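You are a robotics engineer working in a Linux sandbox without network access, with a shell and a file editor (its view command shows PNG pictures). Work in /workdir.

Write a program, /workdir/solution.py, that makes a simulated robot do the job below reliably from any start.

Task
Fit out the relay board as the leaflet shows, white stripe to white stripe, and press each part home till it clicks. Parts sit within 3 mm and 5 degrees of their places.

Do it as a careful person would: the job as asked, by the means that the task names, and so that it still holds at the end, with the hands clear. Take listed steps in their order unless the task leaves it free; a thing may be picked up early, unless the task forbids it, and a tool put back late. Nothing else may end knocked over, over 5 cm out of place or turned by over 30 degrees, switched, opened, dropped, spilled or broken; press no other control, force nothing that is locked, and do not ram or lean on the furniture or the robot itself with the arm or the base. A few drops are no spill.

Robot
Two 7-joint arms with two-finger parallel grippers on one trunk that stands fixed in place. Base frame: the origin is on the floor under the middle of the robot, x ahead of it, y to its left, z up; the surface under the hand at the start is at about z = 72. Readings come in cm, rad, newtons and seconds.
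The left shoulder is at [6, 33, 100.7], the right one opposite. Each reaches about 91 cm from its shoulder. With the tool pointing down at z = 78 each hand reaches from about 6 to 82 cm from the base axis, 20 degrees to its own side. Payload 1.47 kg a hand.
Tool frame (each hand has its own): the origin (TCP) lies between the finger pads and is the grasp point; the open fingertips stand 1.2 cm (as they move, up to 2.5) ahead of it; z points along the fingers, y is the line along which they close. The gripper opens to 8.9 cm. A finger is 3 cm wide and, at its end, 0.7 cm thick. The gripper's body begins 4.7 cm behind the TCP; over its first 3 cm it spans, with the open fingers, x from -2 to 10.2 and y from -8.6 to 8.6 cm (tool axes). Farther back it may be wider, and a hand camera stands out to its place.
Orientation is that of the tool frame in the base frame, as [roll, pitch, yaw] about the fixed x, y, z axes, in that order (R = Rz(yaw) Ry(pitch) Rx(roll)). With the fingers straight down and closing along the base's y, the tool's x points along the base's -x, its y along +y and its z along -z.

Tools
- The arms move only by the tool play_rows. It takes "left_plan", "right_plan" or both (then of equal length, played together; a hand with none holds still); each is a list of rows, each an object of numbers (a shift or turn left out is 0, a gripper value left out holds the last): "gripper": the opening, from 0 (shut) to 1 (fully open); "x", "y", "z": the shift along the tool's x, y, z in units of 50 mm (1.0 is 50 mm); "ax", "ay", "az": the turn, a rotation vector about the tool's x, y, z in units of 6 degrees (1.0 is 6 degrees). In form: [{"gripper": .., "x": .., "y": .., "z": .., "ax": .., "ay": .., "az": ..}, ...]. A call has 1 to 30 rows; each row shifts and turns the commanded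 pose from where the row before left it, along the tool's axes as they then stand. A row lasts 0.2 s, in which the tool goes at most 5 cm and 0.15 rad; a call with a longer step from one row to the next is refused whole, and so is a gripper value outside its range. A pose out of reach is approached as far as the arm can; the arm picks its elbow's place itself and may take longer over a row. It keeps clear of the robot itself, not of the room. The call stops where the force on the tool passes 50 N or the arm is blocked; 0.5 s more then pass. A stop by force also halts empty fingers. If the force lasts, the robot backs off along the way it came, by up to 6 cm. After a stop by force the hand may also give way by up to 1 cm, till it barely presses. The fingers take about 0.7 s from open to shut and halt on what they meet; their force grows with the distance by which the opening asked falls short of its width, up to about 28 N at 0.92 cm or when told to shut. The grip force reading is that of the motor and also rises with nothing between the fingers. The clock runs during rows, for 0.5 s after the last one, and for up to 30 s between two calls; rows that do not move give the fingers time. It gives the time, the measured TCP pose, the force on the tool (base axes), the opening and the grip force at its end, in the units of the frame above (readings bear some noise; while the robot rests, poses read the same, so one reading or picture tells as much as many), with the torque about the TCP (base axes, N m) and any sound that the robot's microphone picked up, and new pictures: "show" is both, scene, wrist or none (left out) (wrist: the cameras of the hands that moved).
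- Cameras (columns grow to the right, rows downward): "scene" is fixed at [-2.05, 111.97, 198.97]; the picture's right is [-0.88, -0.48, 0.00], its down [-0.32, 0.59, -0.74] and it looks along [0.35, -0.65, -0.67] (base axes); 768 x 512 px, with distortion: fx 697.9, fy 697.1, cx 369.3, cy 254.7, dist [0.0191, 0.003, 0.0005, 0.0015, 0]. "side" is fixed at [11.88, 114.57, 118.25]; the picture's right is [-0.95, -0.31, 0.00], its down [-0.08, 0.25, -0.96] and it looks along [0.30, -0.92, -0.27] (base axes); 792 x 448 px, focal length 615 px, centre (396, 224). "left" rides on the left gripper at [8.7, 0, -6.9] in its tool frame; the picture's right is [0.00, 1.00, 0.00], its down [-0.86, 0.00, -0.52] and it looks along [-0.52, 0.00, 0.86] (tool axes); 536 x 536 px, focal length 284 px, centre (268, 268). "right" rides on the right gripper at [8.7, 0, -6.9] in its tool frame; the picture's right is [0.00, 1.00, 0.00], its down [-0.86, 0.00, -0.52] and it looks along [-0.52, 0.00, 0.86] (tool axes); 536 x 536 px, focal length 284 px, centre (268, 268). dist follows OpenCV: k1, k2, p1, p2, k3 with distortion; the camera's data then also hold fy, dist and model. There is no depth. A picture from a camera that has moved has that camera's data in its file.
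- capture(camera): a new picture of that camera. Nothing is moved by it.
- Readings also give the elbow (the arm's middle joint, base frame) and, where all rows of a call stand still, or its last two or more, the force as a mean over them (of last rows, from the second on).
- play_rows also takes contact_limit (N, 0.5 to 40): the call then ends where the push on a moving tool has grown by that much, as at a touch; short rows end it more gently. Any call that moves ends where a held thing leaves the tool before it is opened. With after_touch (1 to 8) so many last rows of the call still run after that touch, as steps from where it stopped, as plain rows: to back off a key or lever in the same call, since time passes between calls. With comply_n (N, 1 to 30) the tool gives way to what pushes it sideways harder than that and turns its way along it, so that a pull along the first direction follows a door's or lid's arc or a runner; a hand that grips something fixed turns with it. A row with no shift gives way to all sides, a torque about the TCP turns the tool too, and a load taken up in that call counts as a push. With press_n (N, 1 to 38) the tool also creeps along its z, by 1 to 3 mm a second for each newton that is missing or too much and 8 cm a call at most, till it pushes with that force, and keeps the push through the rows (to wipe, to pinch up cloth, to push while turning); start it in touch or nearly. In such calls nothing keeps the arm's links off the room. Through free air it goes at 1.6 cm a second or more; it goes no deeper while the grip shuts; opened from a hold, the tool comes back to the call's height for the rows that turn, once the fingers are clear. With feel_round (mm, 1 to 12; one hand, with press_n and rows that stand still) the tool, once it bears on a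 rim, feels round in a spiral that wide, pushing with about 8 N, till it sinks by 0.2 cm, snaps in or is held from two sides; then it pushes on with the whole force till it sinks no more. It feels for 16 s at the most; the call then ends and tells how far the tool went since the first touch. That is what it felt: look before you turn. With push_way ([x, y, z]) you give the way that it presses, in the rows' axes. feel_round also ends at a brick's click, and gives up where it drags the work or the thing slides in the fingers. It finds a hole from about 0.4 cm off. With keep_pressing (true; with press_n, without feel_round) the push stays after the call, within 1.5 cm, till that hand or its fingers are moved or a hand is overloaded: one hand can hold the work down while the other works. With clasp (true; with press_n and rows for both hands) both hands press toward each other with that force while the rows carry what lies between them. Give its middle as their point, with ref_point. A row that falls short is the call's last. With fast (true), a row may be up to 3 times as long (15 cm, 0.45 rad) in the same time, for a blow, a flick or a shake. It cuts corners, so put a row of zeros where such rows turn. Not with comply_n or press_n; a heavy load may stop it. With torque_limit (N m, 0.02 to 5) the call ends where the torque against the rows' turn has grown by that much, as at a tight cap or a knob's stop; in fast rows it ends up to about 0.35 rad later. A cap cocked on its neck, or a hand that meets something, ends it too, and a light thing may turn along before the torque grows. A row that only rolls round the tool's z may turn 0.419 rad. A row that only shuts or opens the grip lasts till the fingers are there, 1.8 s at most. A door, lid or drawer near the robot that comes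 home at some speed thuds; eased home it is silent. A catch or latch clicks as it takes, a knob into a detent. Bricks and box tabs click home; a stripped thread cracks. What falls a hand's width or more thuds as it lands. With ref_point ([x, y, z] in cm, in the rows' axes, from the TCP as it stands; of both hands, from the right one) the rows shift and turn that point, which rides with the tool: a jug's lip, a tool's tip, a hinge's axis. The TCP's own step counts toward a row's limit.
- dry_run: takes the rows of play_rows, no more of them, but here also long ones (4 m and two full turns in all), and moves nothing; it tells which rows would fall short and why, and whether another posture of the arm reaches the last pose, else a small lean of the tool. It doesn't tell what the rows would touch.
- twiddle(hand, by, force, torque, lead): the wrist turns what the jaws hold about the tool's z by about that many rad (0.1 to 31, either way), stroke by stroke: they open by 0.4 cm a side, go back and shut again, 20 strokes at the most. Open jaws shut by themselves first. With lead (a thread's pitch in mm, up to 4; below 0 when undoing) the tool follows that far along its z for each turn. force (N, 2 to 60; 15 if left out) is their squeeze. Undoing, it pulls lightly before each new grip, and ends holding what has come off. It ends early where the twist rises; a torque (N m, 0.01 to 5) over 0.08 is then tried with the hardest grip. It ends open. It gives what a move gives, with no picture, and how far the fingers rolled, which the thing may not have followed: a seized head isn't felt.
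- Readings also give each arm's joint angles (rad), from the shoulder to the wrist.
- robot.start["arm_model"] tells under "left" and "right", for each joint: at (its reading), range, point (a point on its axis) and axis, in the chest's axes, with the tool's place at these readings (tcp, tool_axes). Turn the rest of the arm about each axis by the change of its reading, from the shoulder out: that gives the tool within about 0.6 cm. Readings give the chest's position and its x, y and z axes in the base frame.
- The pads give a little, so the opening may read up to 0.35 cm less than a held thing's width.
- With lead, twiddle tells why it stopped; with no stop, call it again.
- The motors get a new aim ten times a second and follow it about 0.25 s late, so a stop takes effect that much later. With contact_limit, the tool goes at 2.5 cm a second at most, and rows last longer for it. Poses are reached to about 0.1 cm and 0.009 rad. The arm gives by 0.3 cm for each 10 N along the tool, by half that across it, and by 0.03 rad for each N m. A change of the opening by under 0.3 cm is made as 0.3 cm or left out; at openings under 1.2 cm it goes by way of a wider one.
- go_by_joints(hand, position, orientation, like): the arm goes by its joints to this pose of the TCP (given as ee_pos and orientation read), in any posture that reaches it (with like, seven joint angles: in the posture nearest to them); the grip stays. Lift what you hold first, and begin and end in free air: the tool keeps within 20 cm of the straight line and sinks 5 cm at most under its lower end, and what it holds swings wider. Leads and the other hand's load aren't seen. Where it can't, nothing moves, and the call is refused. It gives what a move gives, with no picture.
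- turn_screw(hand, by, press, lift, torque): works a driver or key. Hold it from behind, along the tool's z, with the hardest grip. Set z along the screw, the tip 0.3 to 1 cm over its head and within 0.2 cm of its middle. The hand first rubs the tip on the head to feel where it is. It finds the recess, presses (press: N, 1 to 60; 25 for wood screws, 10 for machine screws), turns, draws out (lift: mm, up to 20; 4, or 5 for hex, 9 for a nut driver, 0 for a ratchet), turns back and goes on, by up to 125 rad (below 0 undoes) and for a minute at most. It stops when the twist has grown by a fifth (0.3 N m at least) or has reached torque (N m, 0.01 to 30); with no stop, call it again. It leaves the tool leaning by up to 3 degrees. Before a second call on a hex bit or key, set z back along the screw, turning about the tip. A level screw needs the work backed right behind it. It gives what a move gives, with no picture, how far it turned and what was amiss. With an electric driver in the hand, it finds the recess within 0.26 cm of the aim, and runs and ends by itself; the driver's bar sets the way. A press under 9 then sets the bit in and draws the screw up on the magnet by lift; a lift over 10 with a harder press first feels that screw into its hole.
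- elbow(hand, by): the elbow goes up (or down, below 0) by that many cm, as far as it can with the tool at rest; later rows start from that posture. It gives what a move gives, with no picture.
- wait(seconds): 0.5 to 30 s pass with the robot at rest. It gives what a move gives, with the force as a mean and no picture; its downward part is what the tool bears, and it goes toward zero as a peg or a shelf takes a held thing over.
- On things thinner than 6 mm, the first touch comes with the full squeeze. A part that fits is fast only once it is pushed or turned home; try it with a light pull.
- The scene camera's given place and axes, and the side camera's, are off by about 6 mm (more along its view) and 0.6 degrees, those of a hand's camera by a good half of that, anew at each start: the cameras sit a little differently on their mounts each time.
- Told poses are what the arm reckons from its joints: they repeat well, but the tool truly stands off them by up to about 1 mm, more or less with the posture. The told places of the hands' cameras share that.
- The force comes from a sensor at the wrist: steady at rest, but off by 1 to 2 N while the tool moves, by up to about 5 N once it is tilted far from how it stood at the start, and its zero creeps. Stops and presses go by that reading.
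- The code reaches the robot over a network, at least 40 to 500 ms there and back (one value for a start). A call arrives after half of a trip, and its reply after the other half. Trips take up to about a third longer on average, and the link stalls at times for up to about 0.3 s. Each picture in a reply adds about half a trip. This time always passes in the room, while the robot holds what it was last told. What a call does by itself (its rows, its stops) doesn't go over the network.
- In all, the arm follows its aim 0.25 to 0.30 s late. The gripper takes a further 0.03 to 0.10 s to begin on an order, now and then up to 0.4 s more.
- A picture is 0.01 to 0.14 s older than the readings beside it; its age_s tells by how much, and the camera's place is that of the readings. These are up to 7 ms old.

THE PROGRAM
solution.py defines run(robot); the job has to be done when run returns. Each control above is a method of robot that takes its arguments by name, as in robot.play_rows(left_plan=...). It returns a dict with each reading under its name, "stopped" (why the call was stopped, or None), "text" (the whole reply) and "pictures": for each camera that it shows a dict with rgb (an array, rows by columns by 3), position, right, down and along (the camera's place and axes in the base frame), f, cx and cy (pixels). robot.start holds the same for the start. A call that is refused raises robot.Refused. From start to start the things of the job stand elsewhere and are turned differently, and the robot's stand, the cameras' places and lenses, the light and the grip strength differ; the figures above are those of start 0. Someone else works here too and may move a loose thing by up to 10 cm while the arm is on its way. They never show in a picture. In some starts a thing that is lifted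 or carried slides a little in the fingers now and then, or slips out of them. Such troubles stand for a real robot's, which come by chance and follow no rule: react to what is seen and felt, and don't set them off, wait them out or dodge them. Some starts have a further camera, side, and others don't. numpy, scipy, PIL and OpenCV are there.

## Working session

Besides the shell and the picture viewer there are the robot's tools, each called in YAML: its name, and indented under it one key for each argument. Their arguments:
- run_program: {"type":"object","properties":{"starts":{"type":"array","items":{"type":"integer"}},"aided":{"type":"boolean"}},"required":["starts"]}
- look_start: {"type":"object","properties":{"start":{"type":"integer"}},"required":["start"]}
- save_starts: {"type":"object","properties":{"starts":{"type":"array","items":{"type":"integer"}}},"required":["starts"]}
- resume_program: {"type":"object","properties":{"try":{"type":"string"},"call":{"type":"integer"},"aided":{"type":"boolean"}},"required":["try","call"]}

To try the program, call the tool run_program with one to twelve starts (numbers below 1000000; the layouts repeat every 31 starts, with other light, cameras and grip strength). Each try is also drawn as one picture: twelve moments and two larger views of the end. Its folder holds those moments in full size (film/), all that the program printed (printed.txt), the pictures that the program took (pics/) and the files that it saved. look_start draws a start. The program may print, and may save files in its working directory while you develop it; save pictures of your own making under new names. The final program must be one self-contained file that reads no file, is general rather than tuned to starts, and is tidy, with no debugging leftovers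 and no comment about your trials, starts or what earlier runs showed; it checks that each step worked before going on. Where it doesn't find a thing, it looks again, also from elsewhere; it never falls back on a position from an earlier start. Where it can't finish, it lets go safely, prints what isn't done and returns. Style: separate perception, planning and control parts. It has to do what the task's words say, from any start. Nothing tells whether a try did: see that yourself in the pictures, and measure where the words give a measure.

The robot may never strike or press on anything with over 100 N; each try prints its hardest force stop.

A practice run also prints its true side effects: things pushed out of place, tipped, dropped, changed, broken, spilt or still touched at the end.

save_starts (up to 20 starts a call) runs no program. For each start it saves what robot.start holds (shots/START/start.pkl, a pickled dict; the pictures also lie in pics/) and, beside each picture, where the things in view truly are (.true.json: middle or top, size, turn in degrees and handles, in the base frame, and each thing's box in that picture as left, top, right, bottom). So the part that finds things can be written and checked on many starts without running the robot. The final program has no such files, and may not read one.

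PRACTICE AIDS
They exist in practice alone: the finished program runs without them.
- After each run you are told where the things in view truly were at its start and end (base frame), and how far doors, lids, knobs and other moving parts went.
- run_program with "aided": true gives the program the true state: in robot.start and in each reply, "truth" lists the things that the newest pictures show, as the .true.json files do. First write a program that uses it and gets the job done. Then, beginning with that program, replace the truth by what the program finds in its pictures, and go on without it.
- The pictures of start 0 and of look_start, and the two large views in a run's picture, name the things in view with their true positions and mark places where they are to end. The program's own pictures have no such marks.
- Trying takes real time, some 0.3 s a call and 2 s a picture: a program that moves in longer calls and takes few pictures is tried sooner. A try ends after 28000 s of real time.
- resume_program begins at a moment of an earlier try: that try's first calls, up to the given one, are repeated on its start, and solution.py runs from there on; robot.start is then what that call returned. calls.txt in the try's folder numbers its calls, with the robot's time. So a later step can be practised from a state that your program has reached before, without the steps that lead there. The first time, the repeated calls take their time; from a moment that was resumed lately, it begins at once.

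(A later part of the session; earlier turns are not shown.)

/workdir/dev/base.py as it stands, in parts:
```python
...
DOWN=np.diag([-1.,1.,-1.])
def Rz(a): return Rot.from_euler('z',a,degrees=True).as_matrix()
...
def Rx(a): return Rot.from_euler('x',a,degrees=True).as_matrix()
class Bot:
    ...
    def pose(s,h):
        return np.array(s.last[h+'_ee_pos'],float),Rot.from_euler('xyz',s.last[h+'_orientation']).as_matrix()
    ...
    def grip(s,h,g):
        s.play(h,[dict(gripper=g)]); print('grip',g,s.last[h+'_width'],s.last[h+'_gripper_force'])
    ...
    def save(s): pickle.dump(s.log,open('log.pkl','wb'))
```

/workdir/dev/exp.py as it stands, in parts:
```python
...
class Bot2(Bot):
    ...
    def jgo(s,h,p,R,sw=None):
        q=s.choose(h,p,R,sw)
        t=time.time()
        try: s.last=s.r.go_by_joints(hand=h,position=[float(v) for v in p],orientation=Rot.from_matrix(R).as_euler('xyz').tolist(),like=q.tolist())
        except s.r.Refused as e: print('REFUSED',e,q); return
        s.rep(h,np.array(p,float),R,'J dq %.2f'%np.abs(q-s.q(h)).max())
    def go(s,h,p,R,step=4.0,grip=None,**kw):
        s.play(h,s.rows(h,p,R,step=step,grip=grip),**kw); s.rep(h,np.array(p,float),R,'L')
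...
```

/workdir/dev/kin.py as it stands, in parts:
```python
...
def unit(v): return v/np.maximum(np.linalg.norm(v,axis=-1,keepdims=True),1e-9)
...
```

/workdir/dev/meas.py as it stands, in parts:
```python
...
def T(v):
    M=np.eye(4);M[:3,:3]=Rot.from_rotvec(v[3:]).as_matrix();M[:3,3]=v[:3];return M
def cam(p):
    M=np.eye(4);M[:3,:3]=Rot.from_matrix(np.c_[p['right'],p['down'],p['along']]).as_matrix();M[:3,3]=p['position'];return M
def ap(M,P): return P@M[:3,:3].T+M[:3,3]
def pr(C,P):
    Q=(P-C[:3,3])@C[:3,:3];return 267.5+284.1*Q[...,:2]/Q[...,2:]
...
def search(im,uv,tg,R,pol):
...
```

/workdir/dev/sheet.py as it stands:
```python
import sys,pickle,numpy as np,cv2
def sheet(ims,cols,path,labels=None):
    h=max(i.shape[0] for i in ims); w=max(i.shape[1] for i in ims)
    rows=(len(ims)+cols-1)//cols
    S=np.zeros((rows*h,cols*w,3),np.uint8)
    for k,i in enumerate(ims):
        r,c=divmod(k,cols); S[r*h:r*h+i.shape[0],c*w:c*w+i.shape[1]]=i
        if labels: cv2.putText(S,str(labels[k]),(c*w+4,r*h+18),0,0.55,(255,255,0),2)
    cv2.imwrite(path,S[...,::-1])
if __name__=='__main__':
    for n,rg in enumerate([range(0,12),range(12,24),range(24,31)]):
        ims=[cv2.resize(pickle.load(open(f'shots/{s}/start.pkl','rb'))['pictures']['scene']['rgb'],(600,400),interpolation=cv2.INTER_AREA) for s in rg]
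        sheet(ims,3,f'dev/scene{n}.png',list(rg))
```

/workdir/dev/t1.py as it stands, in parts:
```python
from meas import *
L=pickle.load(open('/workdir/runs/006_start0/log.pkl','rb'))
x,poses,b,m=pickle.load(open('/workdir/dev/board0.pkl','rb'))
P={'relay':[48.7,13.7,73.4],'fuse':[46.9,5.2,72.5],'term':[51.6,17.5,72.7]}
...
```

View /workdir/dev/a.png

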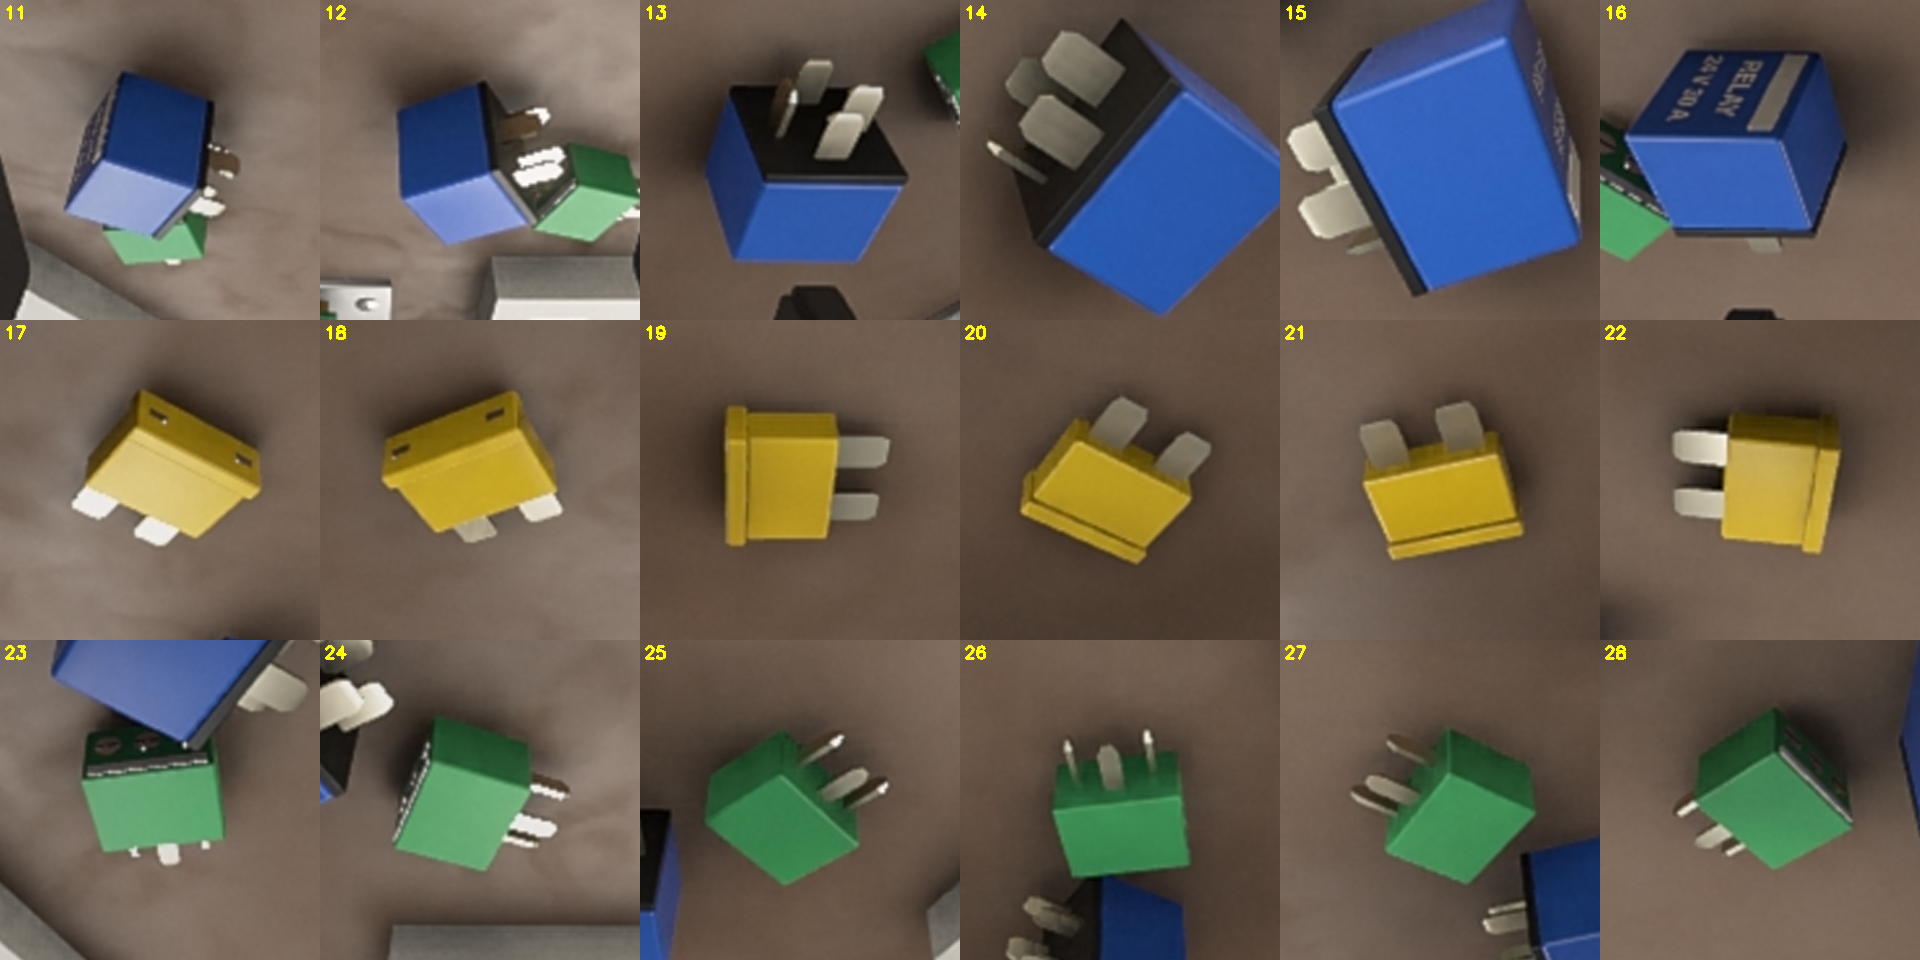

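```bash
cd /workdir; cat > dev/measpart.py <<'E'
from meas import *
import itertools
L=pickle.load(open('/workdir/runs/006_start0/log.pkl','rb'))
x,poses,b,m=pickle.load(open('/workdir/dev/board0.pkl','rb'))
def boxes(k,g):
    if k=='relay': return [((0,0,g[2]/2),(g[0],g[0],g[2]/2)),((0,0,(g[2]+g[3])/2),(g[1],g[1],(g[3]-g[2])/2))]
    if k=='term': return [((0,0,g[2]/2),(g[0],g[1],g[2]/2))]
    if k=='fuse': return [((0,0,g[2]/2),(g[0],g[1],g[2]/2)),((0,0,(g[2]+g[5])/2),(g[3],g[4],(g[5]-g[2])/2))]
G={'relay':[1.4,1.35,.3,2.7],'term':[.75,1.3,2.1],'fuse':[.5,1.35,1.85,.6,1.5,2.2]}
def edges(B,n=9):
    P=[];D=[]
    for c,h in B:
        for a in range(3):
            for s,t in itertools.product((-1,1),repeat=2):
                k=n if h[a]>0.3 else 1
                p=np.zeros((k,3));p[:,a]=np.linspace(-.8,.8,k) if k>1 else 0;p[:,(a+1)%3]=s;p[:,(a+2)%3]=t
                P.append(c+p*h);D.append(np.tile(np.eye(3)[a],(k,1)))
    return np.concatenate(P),np.concatenate(D)
def vis(B,P,o):
    ok=np.ones(len(P),bool);d=o-P
    for c,h in B:
        h=np.array(h)-0.01;t0=(c-h-P)/d;t1=(c+h-P)/d
        ok&=~((np.minimum(t0,t1).max(1)<np.maximum(t0,t1).min(1))&(np.maximum(t0,t1).min(1)>0))
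    return ok
def lying(c,az,roll,H):
    R=Rot.from_euler('ZYZ',[az,90,roll],degrees=True);return np.r_[np.array(c)-R.apply([0,0,H/2-.55]),R.as_rotvec()]
def mask(im,k):
    r,g,bl=np.moveaxis(im.astype(float),2,0)
    return {'relay':bl>1.3*r+5,'term':g>1.25*r+3,'fuse':(r>1.7*bl)&(g>1.5*bl)}[k]
out=[]
for k,c,H in[('relay',[48.7,13.7,73.4],2.7),('fuse',[46.9,5.2,72.55],2.2),('term',[51.6,17.5,72.75],2.1)]:
    V=[(cam(l[2])@T(m[l[1]]),l[2]['rgb']) for l in L if l[0]==k];g=np.array(G[k]);best=(-1e9,)
    for az in range(0,360,3):
        v=lying(c,az,0,H);P=ap(T(v),edges(boxes(k,g))[0]);sc=0
        for C,im in V:
            M=np.zeros((536,536),np.uint8);cv2.fillConvexPoly(M,cv2.convexHull(pr(C,P).round().astype(np.int32)),1);sc+=2*(mask(im,k)[M>0]).sum()-M.sum()*1.0
        if sc>best[0]:best=(sc,az,v)
    print(k,best[1]);y=np.r_[best[2],g,np.zeros(6*len(V))];ng=len(g)
    for R in[6,4,3,2,2,1.5,1.5]:
        B=boxes(k,y[6:6+ng]);P,D=edges(B);M=T(y[:6]);obs=[]
        for i,(C,im) in enumerate(V):
            C=C@T(y[6+ng:].reshape(-1,6)[i]);uv=pr(C,ap(M,P));tg=pr(C,ap(M,P+.05*D))-uv;tg/=np.linalg.norm(tg,axis=1)[:,None]
            q,n,st=search(im.astype(np.float32),uv,tg,R,np.zeros(len(uv)));ok=vis(B,P,ap(np.linalg.inv(M),C[:3,3]))&(st>6)
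            obs.append((ok,q[ok],n[ok]))
        def res(y):
            P=ap(T(y[:6]),edges(boxes(k,y[6:6+ng]))[0]);dv=y[6+ng:].reshape(-1,6)
            r=np.concatenate([((pr(C@T(d),P[ok])-q)*n).sum(1)/.4 for (C,_),(ok,q,n),d in zip(V,obs,dv)]);kk=1 if R<3 else 4
            return np.r_[np.sign(r)*kk*np.sqrt(np.log1p((r/kk)**2)),(y[6:6+ng]-g)/(.01 if R>3 else .2),(dv/[.03,.03,.03,.001,.001,.001]).ravel()]
        s=least_squares(res,y,max_nfev=10,x_scale='jac');y=s.x
    print(k,y[6:6+ng],'origin',y[:3],'axis',T(y[:6])[:3,2],'centre',ap(T(y[:6]),np.array([0,0,H/2-.55])),np.median(np.abs(s.fun))*.4)
    for i,((C,im),(ok,_,_)) in enumerate(zip(V,obs)):
        C=C@T(y[6+ng:].reshape(-1,6)[i]);u=pr(C,np.array(c));A=np.array([[2.6,0,160-2.6*u[0]],[0,2.6,160-2.6*u[1]]]);w=cv2.warpAffine(im,A,(320,320),flags=cv2.INTER_CUBIC)
        for p in pr(C,ap(T(y[:6]),edges(boxes(k,y[6:6+ng]))[0][ok]))@A[:,:2].T+A[:,2]: cv2.circle(w,tuple((p*16).astype(int)),20,(255,0,0),-1,cv2.LINE_AA,4)
        out.append(w)
sheet(out,6,'/workdir/dev/a.png')
E
cd dev; time python measpart.py
```

```text
relay 300
relay [1.372 1.369 0.257 2.65 ] origin [48.34  14.509 73.375] axis [ 0.481 -0.877  0.002] centre [48.725 13.808 73.376] 0.19478742136266414
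fuse 204
fuse [0.402 1.432 2.181 0.547 1.467 2.181] origin [47.504  5.538 72.446] axis [-0.893 -0.445  0.069] centre [47.013  5.293 72.484] 0.15026497556290105
term 249
term [0.72  1.281 2.056] origin [51.835 18.061 72.704] axis [-0.36  -0.933  0.011] centre [51.655 17.594 72.709] 0.19082757653325444
real	0m9.818s
user	0m14.449s
sys	0m0.155s
```

View /workdir/dev/a.png

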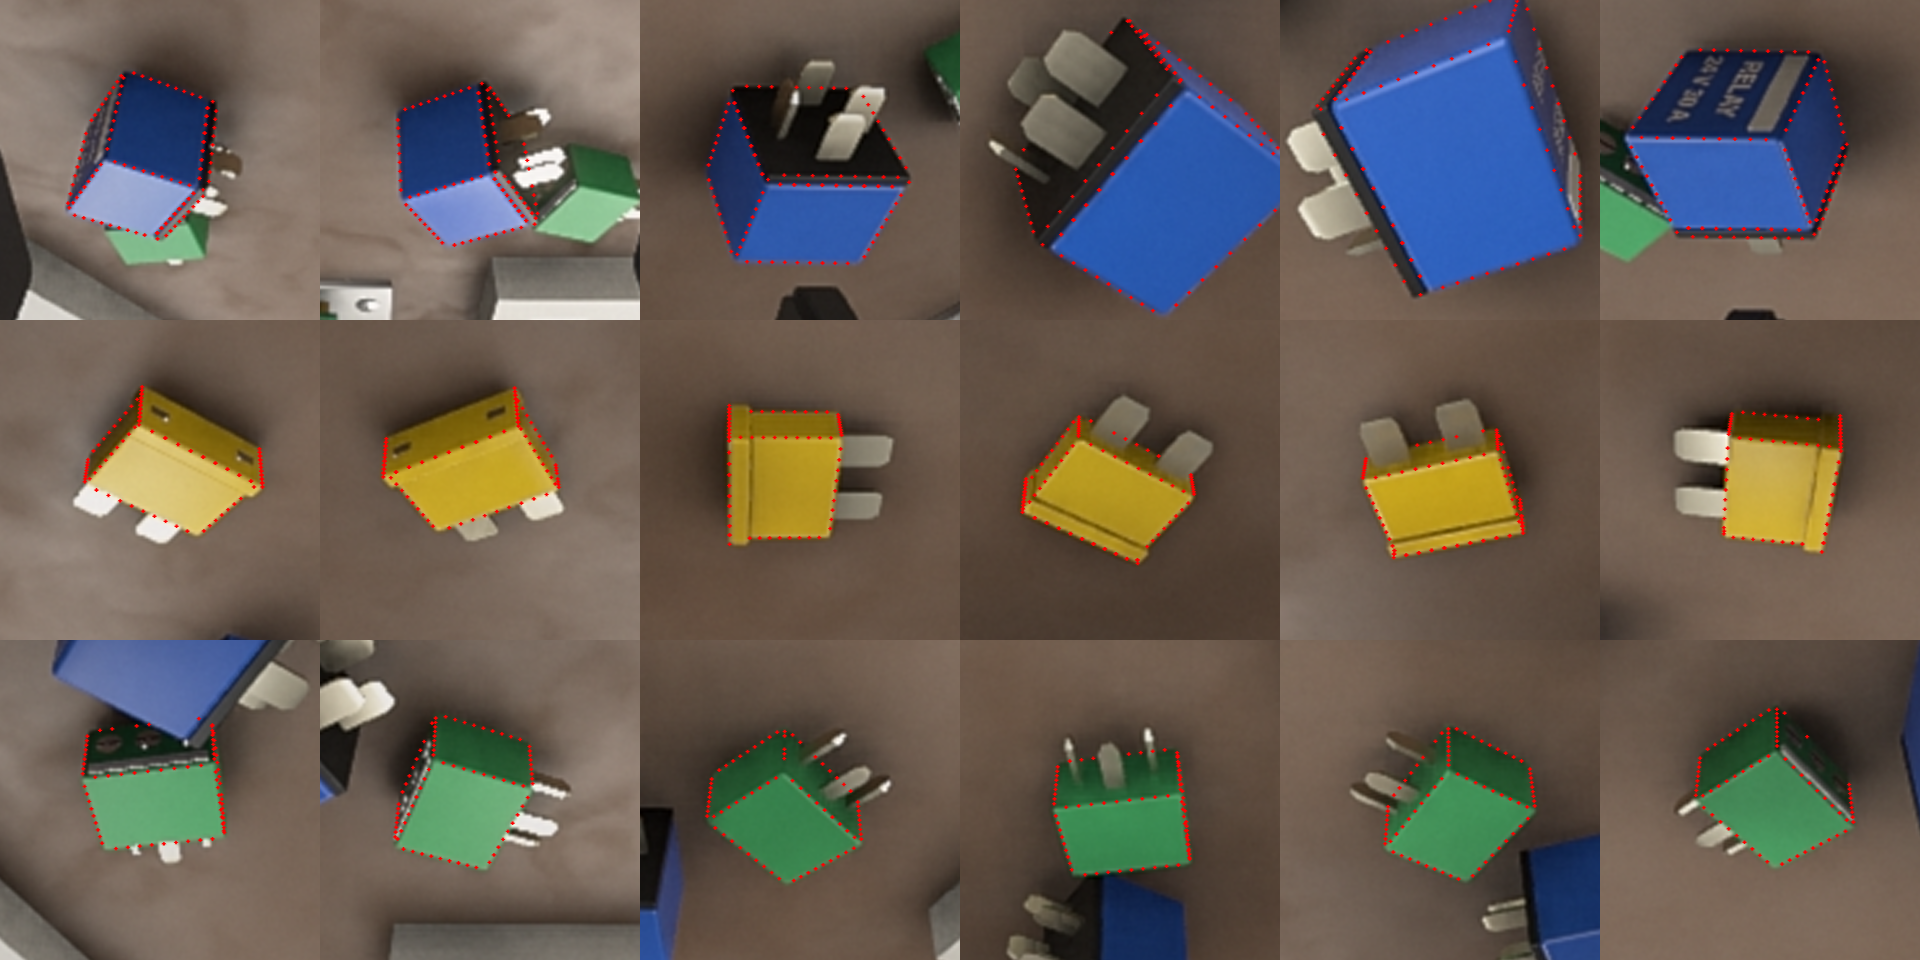

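```bash
cd /workdir; cat > solution.py <<'E'
import sys; sys.path.insert(0,'/workdir/dev')
from exp import *
def tip(w): y=w/2-0.8935; return 1.2+np.sqrt(5.5**2-y*y)-4.204
def tr(b,name):
    return [(t['centre'],t['yaw'],t['tilt']) for t in b.last.get('truth',[]) if name in t['name']]
def run(robot):
    b=Bot2(robot)
    def shot(c,tag,name):
        r=b.shot(c,tag); print(tag,c,[(t['centre'],t['yaw'],t['tilt']) for t in r.get('truth',[]) if name in t['name']])
    def raw(h,p,R,step,**kw):
        b.go(h,p,R,step=step,**kw); print('   TEXT',b.last['text'][-420:].replace('\n',' | ') if kw else '')
    b.jgo('right',[40,-24,98],Rz(-30)@DOWN,-15)
    for name,O,a,w,t,H,cover,hz,sock in [('terminal',[51.835,18.061],[-0.36,-0.933,0],2.6,1.5,2.1,0.85,0.75,(-3.3,6.8)),('fuse',[47.504,5.538],[-0.893,-0.445,0],2.8,1.16,2.2,0.9,0.5,(-3.3,0))]:
        a=unit(np.array(a)); R=np.c_[-a,np.cross([0,0,-1],-a),[0,0,-1]]
        p=np.r_[O,72.15+tip(w)]+a*(cover-1.5)
        b.jgo('left',p+[0,0,5],R); b.grip('left',(w+1.6)/8.88); shot('left','pre',name)
        raw('left',p,R,2.0,contact_limit=6); b.grip('left',0); shot('left','grasp',name)
        pa,Ra=b.pose('left'); Oin=Ra.T@(np.r_[O,72+hz]-pa); Oin[1]=0; print('Oin',Oin)
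        b.go('left',p+[0,0,8],R)
        RA=Rx(-45)@Rz(-90)@DOWN; RB=Rx(45)@DOWN; C=np.array([45,-2,84.])
        b.jgo('left',C-RA@Oin,RA); pa,Ra=b.pose('left'); C=pa+Ra@Oin
        pb=C-RB[:,2]*(H-1.05+tip(t))
        b.jgo('right',pb-RB[:,2]*5,RB,-10); b.grip('right',(t+1.4)/8.88); print('expect centre',C-RB[:,2]*(H/2-.55)); shot('right','look',name); shot('left','look',name)
        raw('right',pb,RB,2.0,contact_limit=5); shot('right','at',name); shot('left','at',name)
        b.grip('right',0); print(b.last['left_contact_force'],b.last['right_contact_force']); b.grip('left',(w+2)/8.88); print(b.last['left_contact_force'],b.last['right_contact_force'],b.last['right_width'])
        shot('right','held',name); shot('left','held',name)
        pb,Rb=b.pose('right'); Ob=Rb.T@(C-pb); Ob[1]=0; print('Ob',Ob)
        b.go('left',pa-Ra[:,2]*5,Ra); shot('left','away',name); b.jgo('left',[40,22,95],Rz(-60)@DOWN)
        S=np.array([66.23+sock[0],-1.9+sock[1],74.65])
        R=Rz(-90)@DOWN
        p=S-R@Ob
        b.jgo('right',p+[0,0,6],R,-10); b.go('right',p+[0,0,1.6],R); shot('right','hover',name)
        raw('right',p+[0,0,-0.3],R,0.5,contact_limit=4); shot('right','touch',name)
        b.last=robot.play_rows(right_plan=[{}]*10,press_n=20,feel_round=3); print(b.last['text']); shot('right','felt',name)
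        b.grip('right',(t+1)/8.88); b.go('right',p+[0,0,5],R); shot('right','after',name)
        b.jgo('right',[42,-22,95],Rz(-30)@DOWN,-15)
    b.save()
E
```

```text
(no output)
```

run_program:
  starts: [0]
  aided: true

```text
start 0: the program ran to its end; ended at 140 s after 67 calls; force stops 0; side effects: none; picture: runs/007_start0/film.png
truly, at the start (base frame, cm): red relay middle [63.4, -36.6, 73.4], turned -24.0 degrees; blue relay middle [51.3, 32.4, 73.4], turned 69.0 degrees; blue relay middle [42.6, 10.5, 73.4], turned -76.0 degrees; blue relay middle [43.8, -24.5, 73.4], turned -148.0 degrees; terminal block middle [51.6, 17.5, 72.7], turned -21.0 degrees; yellow fuse middle [46.9, 5.2, 72.5], turned -64.0 degrees; large capacitor middle [75.1, -30.3, 73.5], turned -149.0 degrees; right parts holder middle [63.0, -24.5, 72.8], turned -90.0 degrees; left parts holder middle [63.0, 20.5, 72.8], turned -90.0 degrees
truly, at the end (base frame, cm): red relay middle [63.4, -36.6, 73.4], turned -24.0 degrees; blue relay middle [51.3, 32.4, 73.4], turned 69.0 degrees; blue relay middle [42.6, 10.5, 73.4], turned -76.0 degrees; blue relay middle [43.8, -24.5, 73.4], turned -148.0 degrees; terminal block middle [62.9, 4.8, 75.2], turned -90.0 degrees; yellow fuse middle [62.9, -1.9, 75.6], turned -90.0 degrees; large capacitor middle [75.1, -30.3, 73.5], turned -149.0 degrees; right parts holder middle [63.0, -24.5, 72.8], turned -90.0 degrees; left parts holder middle [63.0, 20.5, 72.8], turned -90.0 degrees; new coil middle [61.5, 42.5, 74.5], turned -65.0 degrees
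0.1, -0.2, 0.0] w 1.15 q [ 0.59  0.8  -0.13  1.38  0.12  0.97 -1.14] sw -5 miny -32.6 
hover right [([62.8, -2.0, 76.8], -90.0, 3)]
STOP stopped in row 4 (right hand): the force on the tool changed by as much as was asked; the commanded pose now lies on the row's line, as far along as the tool got
L r t 114.6 [62.93 -1.93 77.99] e [ 0.08 -0.02  0.91] r [ 0.29 -0.03  0.01] F [2.1, 1.4, -2.5] w 1.15 q [ 0.58  0.81 -0.12  1.38  0.11  0.95 -1.14] sw -5 miny -32.4 stopped in row 4 (right hand): the force on the tool changed by as much as was asked; the commanded pose now lies on the row's line, as far along as the tool got
   TEXT [0.583, 0.813, -0.12, 1.379, 0.113, 0.953, -1.136] | right_elbow: [27.11, -19.8, 116.99] | right joints allow a turn about the tool's z of: [4.538, -2.269] | chest position: [0.02, 0.0, 100.72] | chest axes: [[1.0, 0.0, -0.0001], [0.0, 1.0, 0.0], [0.0001, 0.0, 1.0]] | stopped in row 4 (right hand): the force on the tool changed by as much as was asked; the commanded pose now lies on the row's line, as far along as the tool got
touch right [([63.0, -2.0, 75.8], -90.0, 2)]
t: 132.9
left_ee_pos: [39.96, 21.99, 94.99]
left_orientation: [-3.142, 0.0, 2.096]
left_contact_force: [0.0, -0.1, -0.1]
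left_mean force: [0.06, -0.15, -0.08]
left_ft_torque: [0.01, 0.0, 0.0]
left_width: 4.81
left_gripper_force: 0.1
left_joint angles: [-0.023, -0.379, 0.311, 2.45, 0.131, 1.059, 2.299]
left_elbow: [-0.19, 31.3, 129.79]
right_ee_pos: [63.03, -1.91, 78.65]
right_orientation: [-3.131, 0.009, 1.56]
right_contact_force: [-6.4, -5.7, 9.7]
right_mean force: [-1.83, -0.3, 7.62]
right_ft_torque: [-0.21, 0.24, 0.23]
right_width: 1.15
right_gripper_force: 28.1
right_joint angles: [0.569, 0.834, -0.099, 1.346, 0.086, 0.979, -1.107]
right_elbow: [27.49, -19.81, 116.49]
right joints allow a turn about the tool's z of: [4.538, -2.269]
the right tool went since the first touch: [0.04, 0.05, -0.22]
chest position: [-0.02, -0.01, 100.72]
chest axes: [[1.0, 0.0, 0.0003], [0.0, 1.0, 0.0001], [-0.0003, -0.0001, 1.0]]
felt right [([63.0, -2.0, 75.6], -91.0, 3)]
grip 0.24324324324324323 2.12 0.0
L r t 136.8 [62.93 -1.93 83.29] e [ 0.11  0.08 -0.46] r [ 0.4  -0.32  0.58] F [-0.1, -0.2, -0.2] w 2.12 q [ 0.56  0.75 -0.09  1.36  0.08  1.02 -1.12] sw -4 miny -33.3 
after right [([62.9, -1.9, 75.6], -90.0, 1)]
J dq 0.03 r t 140.0 [ 42. -22.  95.] e [-0.03  0.   -0.03] r [ 0.08 -0.05  0.  ] F [-0.2, -0.3, -0.2] w 2.12 q [-0.06 -0.31  0.33  2.4   0.12  1.04 -2.42] sw -7 miny -44.3
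```

```bash
cd /workdir; grep -v '^left_\|^right_\|^chest\|TEXT' runs/007_start0/printed.txt | cut -c1-200; python - <<'E'
import pickle,sys
sys.path.insert(0,'dev')
from sheet import sheet
L=pickle.load(open('runs/007_start0/log.pkl','rb'))
n=len(L)//2
sheet([l[2]['rgb'][100:500,68:468] for l in L[:n]],5,'dev/a.png',[l[0]+' '+l[1] for l in L[:n]])
sheet([l[2]['rgb'][100:500,68:468] for l in L[n:]],5,'dev/b.png',[l[0]+' '+l[1] for l in L[n:]])
E
```

```text
J dq 0.02 r t 1.9 [ 40. -24.  98.] e [-0.01 -0.06 -0.01] r [-0.04 -0.11 -0.11] F [0.2, -0.2, 0.2] w 8.88 q [-0.04 -0.43  0.27  2.4   0.12  1.15 -2.47] sw -8 miny -44.7 
J dq 0.01 l t 7.7 [52.07 18.67 79.63] e [-0.01  0.03 -0.04] r [-0.14  0.27  0.08] F [-0.1, -0.2, 0.0] w 8.88 q [ 0.3   0.31 -0.01  2.19  0.01  0.65  1.5 ] sw -0 miny 9.0 
grip 0.47297297297297297 4.16 0.0
pre left [([51.6, 17.5, 72.7], -21.0, 90)]
L l t 12.8 [52.07 18.67 74.63] e [ 0.   -0.02  0.06] r [ 0.18 -0.17 -0.03] F [0.1, -0.2, 0.2] w 4.16 q [ 0.31  0.43 -0.01  2.2   0.    0.52  1.5 ] sw -0 miny 8.9 
grip 0 2.6 28.0
grasp left [([51.6, 17.5, 72.8], -21.0, 90)]
Oin [-0.65  0.    1.91]
L l t 16.3 [52.07 18.67 82.63] e [-0.02  0.   -0.05] r [ 0.18 -0.17 -0.03] F [0.6, 0.0, -0.4] w 2.6 q [ 0.32  0.24 -0.02  2.18  0.    0.72  1.51] sw -0 miny 8.9 
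J dq 0.07 l t 19.0 [45.   -0.19 84.89] e [-0.01  0.01 -0.04] r [-0.09 -0.06 -0.04] F [0.2, -0.7, -0.1] w 2.6 q [0.45 0.21 0.07 2.3  1.34 0.67 0.96] sw 1 miny 4.4 
J dq 0.20 r t 25.9 [44.99 -8.03 90.01] e [ 0.    0.   -0.04] r [ 0.07 -0.   -0.02] F [-0.1, -0.3, 0.0] w 8.88 q [ 0.11 -0.01  0.2   2.4   1.13  0.85  2.61] sw -0 miny -44.7 
grip 0.3265765765765765 2.88 0.2
expect centre [44.99 -2.35 84.32]
look right [([45.0, -2.4, 84.4], 0.0, 45)]
look left [([45.0, -2.4, 84.4], 0.0, 45)]
L r t 31.8 [44.99 -4.5  86.47] e [-0.03  0.02 -0.  ] r [ 0.07 -0.11  0.09] F [0.3, -0.2, 0.5] w 2.88 q [0.16 0.11 0.25 2.37 1.24 0.73 2.54] sw 2 miny -43.3 
at right [([45.0, -2.4, 84.4], 0.0, 45)]
at left [([45.0, -2.4, 84.4], 0.0, 45)]
grip 0 1.47 28.2
[-0.3, -0.7, -0.4] [0.5, -0.2, 0.5]
grip 0.518018018018018 4.6 0.0
[0.2, -0.7, 0.2] [-0.1, -0.1, 0.2] 1.47
held right [([45.0, -2.4, 84.4], 0.0, 45)]
held left [([45.0, -2.4, 84.4], 0.0, 45)]
Ob [-0.07  0.    3.52]
L l t 38.5 [44.99  3.36 88.38] e [-0.01  0.08 -0.02] r [ 0.23 -0.    0.17] F [0.1, -0.9, -0.2] w 4.6 q [0.41 0.07 0.02 2.36 1.22 0.75 1.04] sw 0 miny 8.0 
away left [([45.0, -2.4, 84.4], 0.0, 45)]
J dq 0.04 l t 41.8 [40. 22. 95.] e [-0.01  0.02  0.03] r [ 0.   -0.24  0.21] F [0.1, -0.2, -0.3] w 4.6 q [ 0.27 -0.36  0.04  2.46  0.01  1.05  2.4 ] sw -1 miny 12.3 
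J dq 0.06 r t 48.1 [62.93  4.97 84.17] e [ 0.04 -0.02 -0.08] r [0.11 0.02 0.01] F [-0.1, -0.3, -0.4] w 1.47 q [ 0.64  0.9  -0.1   1.06  0.09  1.18 -1.02] sw -5 miny -32.6 
L r t 49.4 [62.93  4.97 79.77] e [-0.05  0.04  0.11] r [ 0.23 -0.09  0.01] F [0.1, 0.0, 0.2] w 1.47 q [ 0.64  0.95 -0.09  1.11  0.09  1.09 -1.02] sw -4 miny -32.6 
hover right [([62.9, 4.9, 76.9], -90.0, 0)]
STOP stopped in row 5 (right hand): the force on the tool changed by as much as was asked; the commanded pose now lies on the row's line, as far along as the tool got
L r t 52.1 [62.93  4.97 77.87] e [-0.01  0.    0.4 ] r [-0.29 -0.21  0.01] F [-0.1, 0.0, 0.5] w 1.47 q [ 0.67  0.98 -0.13  1.11  0.12  1.06 -1.03] sw -6 miny -32.7 stopped in row 5 (right hand): the f
touch right [([62.9, 4.8, 75.3], -90.0, 0)]
t: 61.2
right joints allow a turn about the tool's z of: [4.363, -2.269]
the right tool went since the first touch: [-0.08, -0.1, -0.11]
heard: snap
stopped in row 10 (right hand): it sank and bears again, or is held from two sides; the commanded pose is now the measured one
felt right [([62.9, 4.8, 75.2], -90.0, 1)]
grip 0.2815315315315315 2.48 0.0
L r t 64.8 [62.93  4.97 83.17] e [ 0.04 -0.03  0.01] r [-0.   -0.32 -0.1 ] F [-0.2, -0.2, 0.1] w 2.48 q [ 0.65  0.91 -0.12  1.08  0.1   1.15 -1.03] sw -5 miny -32.7 
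after right [([62.9, 4.8, 75.2], -90.0, 0)]
J dq 0.04 r t 68.1 [ 42. -22.  95.] e [-0.06 -0.03 -0.02] r [-0.03  0.02 -0.11] F [-0.5, -0.1, -0.2] w 2.48 q [-0.06 -0.31  0.33  2.39  0.12  1.05 -2.42] sw -7 miny -44.4 
J dq 0.03 l t 70.6 [48.04  5.81 79.62] e [-0.   -0.09  0.04] r [ 0.13  0.19 -0.02] F [0.1, -0.6, 0.4] w 4.6 q [ 0.25  0.38  0.33  2.11 -0.19  0.69  1.18] sw 7 miny 0.2 
grip 0.4954954954954955 4.28 0.0
pre left [([46.9, 5.2, 72.5], -64.0, 86)]
L l t 75.8 [48.04  5.81 74.62] e [-0.03  0.02 -0.  ] r [-0.13  0.06 -0.02] F [0.1, -0.4, -0.1] w 4.28 q [ 0.28  0.49  0.29  2.12 -0.25  0.56  1.21] sw 8 miny 0.8 
grip 0 2.88 27.8
grasp left [([46.9, 5.3, 72.5], -64.0, 86)]
Oin [-0.6   0.    2.17]
L l t 80.0 [48.04  5.81 82.62] e [-0.   -0.07 -0.04] r [ 0.21 -0.22 -0.02] F [0.3, -0.2, 0.0] w 2.88 q [ 0.25  0.31  0.34  2.1  -0.16  0.75  1.15] sw 6 miny -0.1 
J dq 0.01 l t 82.7 [45.   -0.04 85.11] e [-0.03  0.02  0.03] r [-0.03 -0.27  0.11] F [0.0, -0.8, -0.1] w 2.88 q [-0.04  0.23  0.59  2.31  1.25  0.57  1.  ] sw 7 miny 4.6 
J dq 0.24 r t 89.5 [44.98 -8.09 90.14] e [-0.03  0.02  0.  ] r [0.01 0.11 0.02] F [-0.1, 0.0, 0.0] w 2.48 q [ 0.06 -0.01  0.24  2.4   1.12  0.85  2.62] sw -0 miny -44.7 
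grip 0.28828828828828823 2.48 0.0
expect centre [44.98 -2.37 84.42]
look right [([45.0, -2.4, 84.5], 0.0, 41)]
look left [([45.0, -2.4, 84.5], 0.0, 41)]
L r t 94.9 [44.98 -4.55 86.6 ] e [ 0.04 -0.01 -0.02] r [0.01 0.   0.09] F [-0.1, 0.1, 0.0] w 2.48 q [0.12 0.11 0.29 2.37 1.22 0.73 2.56] sw 2 miny -43.5 
at right [([45.0, -2.4, 84.5], 0.0, 41)]
at left [([45.0, -2.4, 84.5], 0.0, 41)]
grip 0 1.15 28.3
[0.8, -2.1, -1.7] [-0.5, 1.3, 1.6]
grip 0.5405405405405405 4.81 0.1
[0.4, -0.5, -0.1] [-0.2, 0.0, 0.0] 1.15
held right [([45.0, -2.5, 84.4], 0.0, 42)]
held left [([45.0, -2.5, 84.4], 0.0, 42)]
Ob [0.03 0.   3.64]
L l t 101.6 [44.95  3.52 88.67] e [-0.06  0.02 -0.  ] r [-0.06  0.2   0.08] F [0.1, -1.0, 0.2] w 4.81 q [-0.1   0.07  0.54  2.37  1.19  0.72  1.06] sw 2 miny 8.2 
away left [([45.0, -2.5, 84.4], 0.0, 42)]
J dq 0.01 l t 104.7 [40. 22. 95.] e [-0.03  0.03 -0.02] r [ 0.01 -0.02  0.09] F [0.2, -0.2, -0.1] w 4.81 q [-0.02 -0.38  0.31  2.45  0.13  1.06  2.3 ] sw -8 miny 11.4 
J dq 0.05 r t 110.9 [62.93 -1.93 84.29] e [0.01 0.05 0.03] r [-0.17 -0.02  0.01] F [-0.1, 0.0, -0.3] w 1.15 q [ 0.6   0.74 -0.14  1.33  0.1   1.07 -1.13] sw -6 miny -32.9 
L r t 112.2 [62.93 -1.93 79.89] e [-0.   -0.06 -0.  ] r [ 0.29 -0.03 -0.1 ] F [-0.1, -0.2, 0.0] w 1.15 q [ 0.59  0.8  -0.13  1.38  0.12  0.97 -1.14] sw -5 miny -32.6 
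hover right [([62.8, -2.0, 76.8], -90.0, 3)]
STOP stopped in row 4 (right hand): the force on the tool changed by as much as was asked; the commanded pose now lies on the row's line, as far along as the tool got
L r t 114.6 [62.93 -1.93 77.99] e [ 0.08 -0.02  0.91] r [ 0.29 -0.03  0.01] F [2.1, 1.4, -2.5] w 1.15 q [ 0.58  0.81 -0.12  1.38  0.11  0.95 -1.14] sw -5 miny -32.4 stopped in row 4 (right hand): the 
touch right [([63.0, -2.0, 75.8], -90.0, 2)]
t: 132.9
right joints allow a turn about the tool's z of: [4.538, -2.269]
the right tool went since the first touch: [0.04, 0.05, -0.22]
felt right [([63.0, -2.0, 75.6], -91.0, 3)]
grip 0.24324324324324323 2.12 0.0
L r t 136.8 [62.93 -1.93 83.29] e [ 0.11  0.08 -0.46] r [ 0.4  -0.32  0.58] F [-0.1, -0.2, -0.2] w 2.12 q [ 0.56  0.75 -0.09  1.36  0.08  1.02 -1.12] sw -4 miny -33.3 
after right [([62.9, -1.9, 75.6], -90.0, 1)]
J dq 0.03 r t 140.0 [ 42. -22.  95.] e [-0.03  0.   -0.03] r [ 0.08 -0.05  0.  ] F [-0.2, -0.3, -0.2] w 2.12 q [-0.06 -0.31  0.33  2.4   0.12  1.04 -2.42] sw -7 miny -44.3 
```

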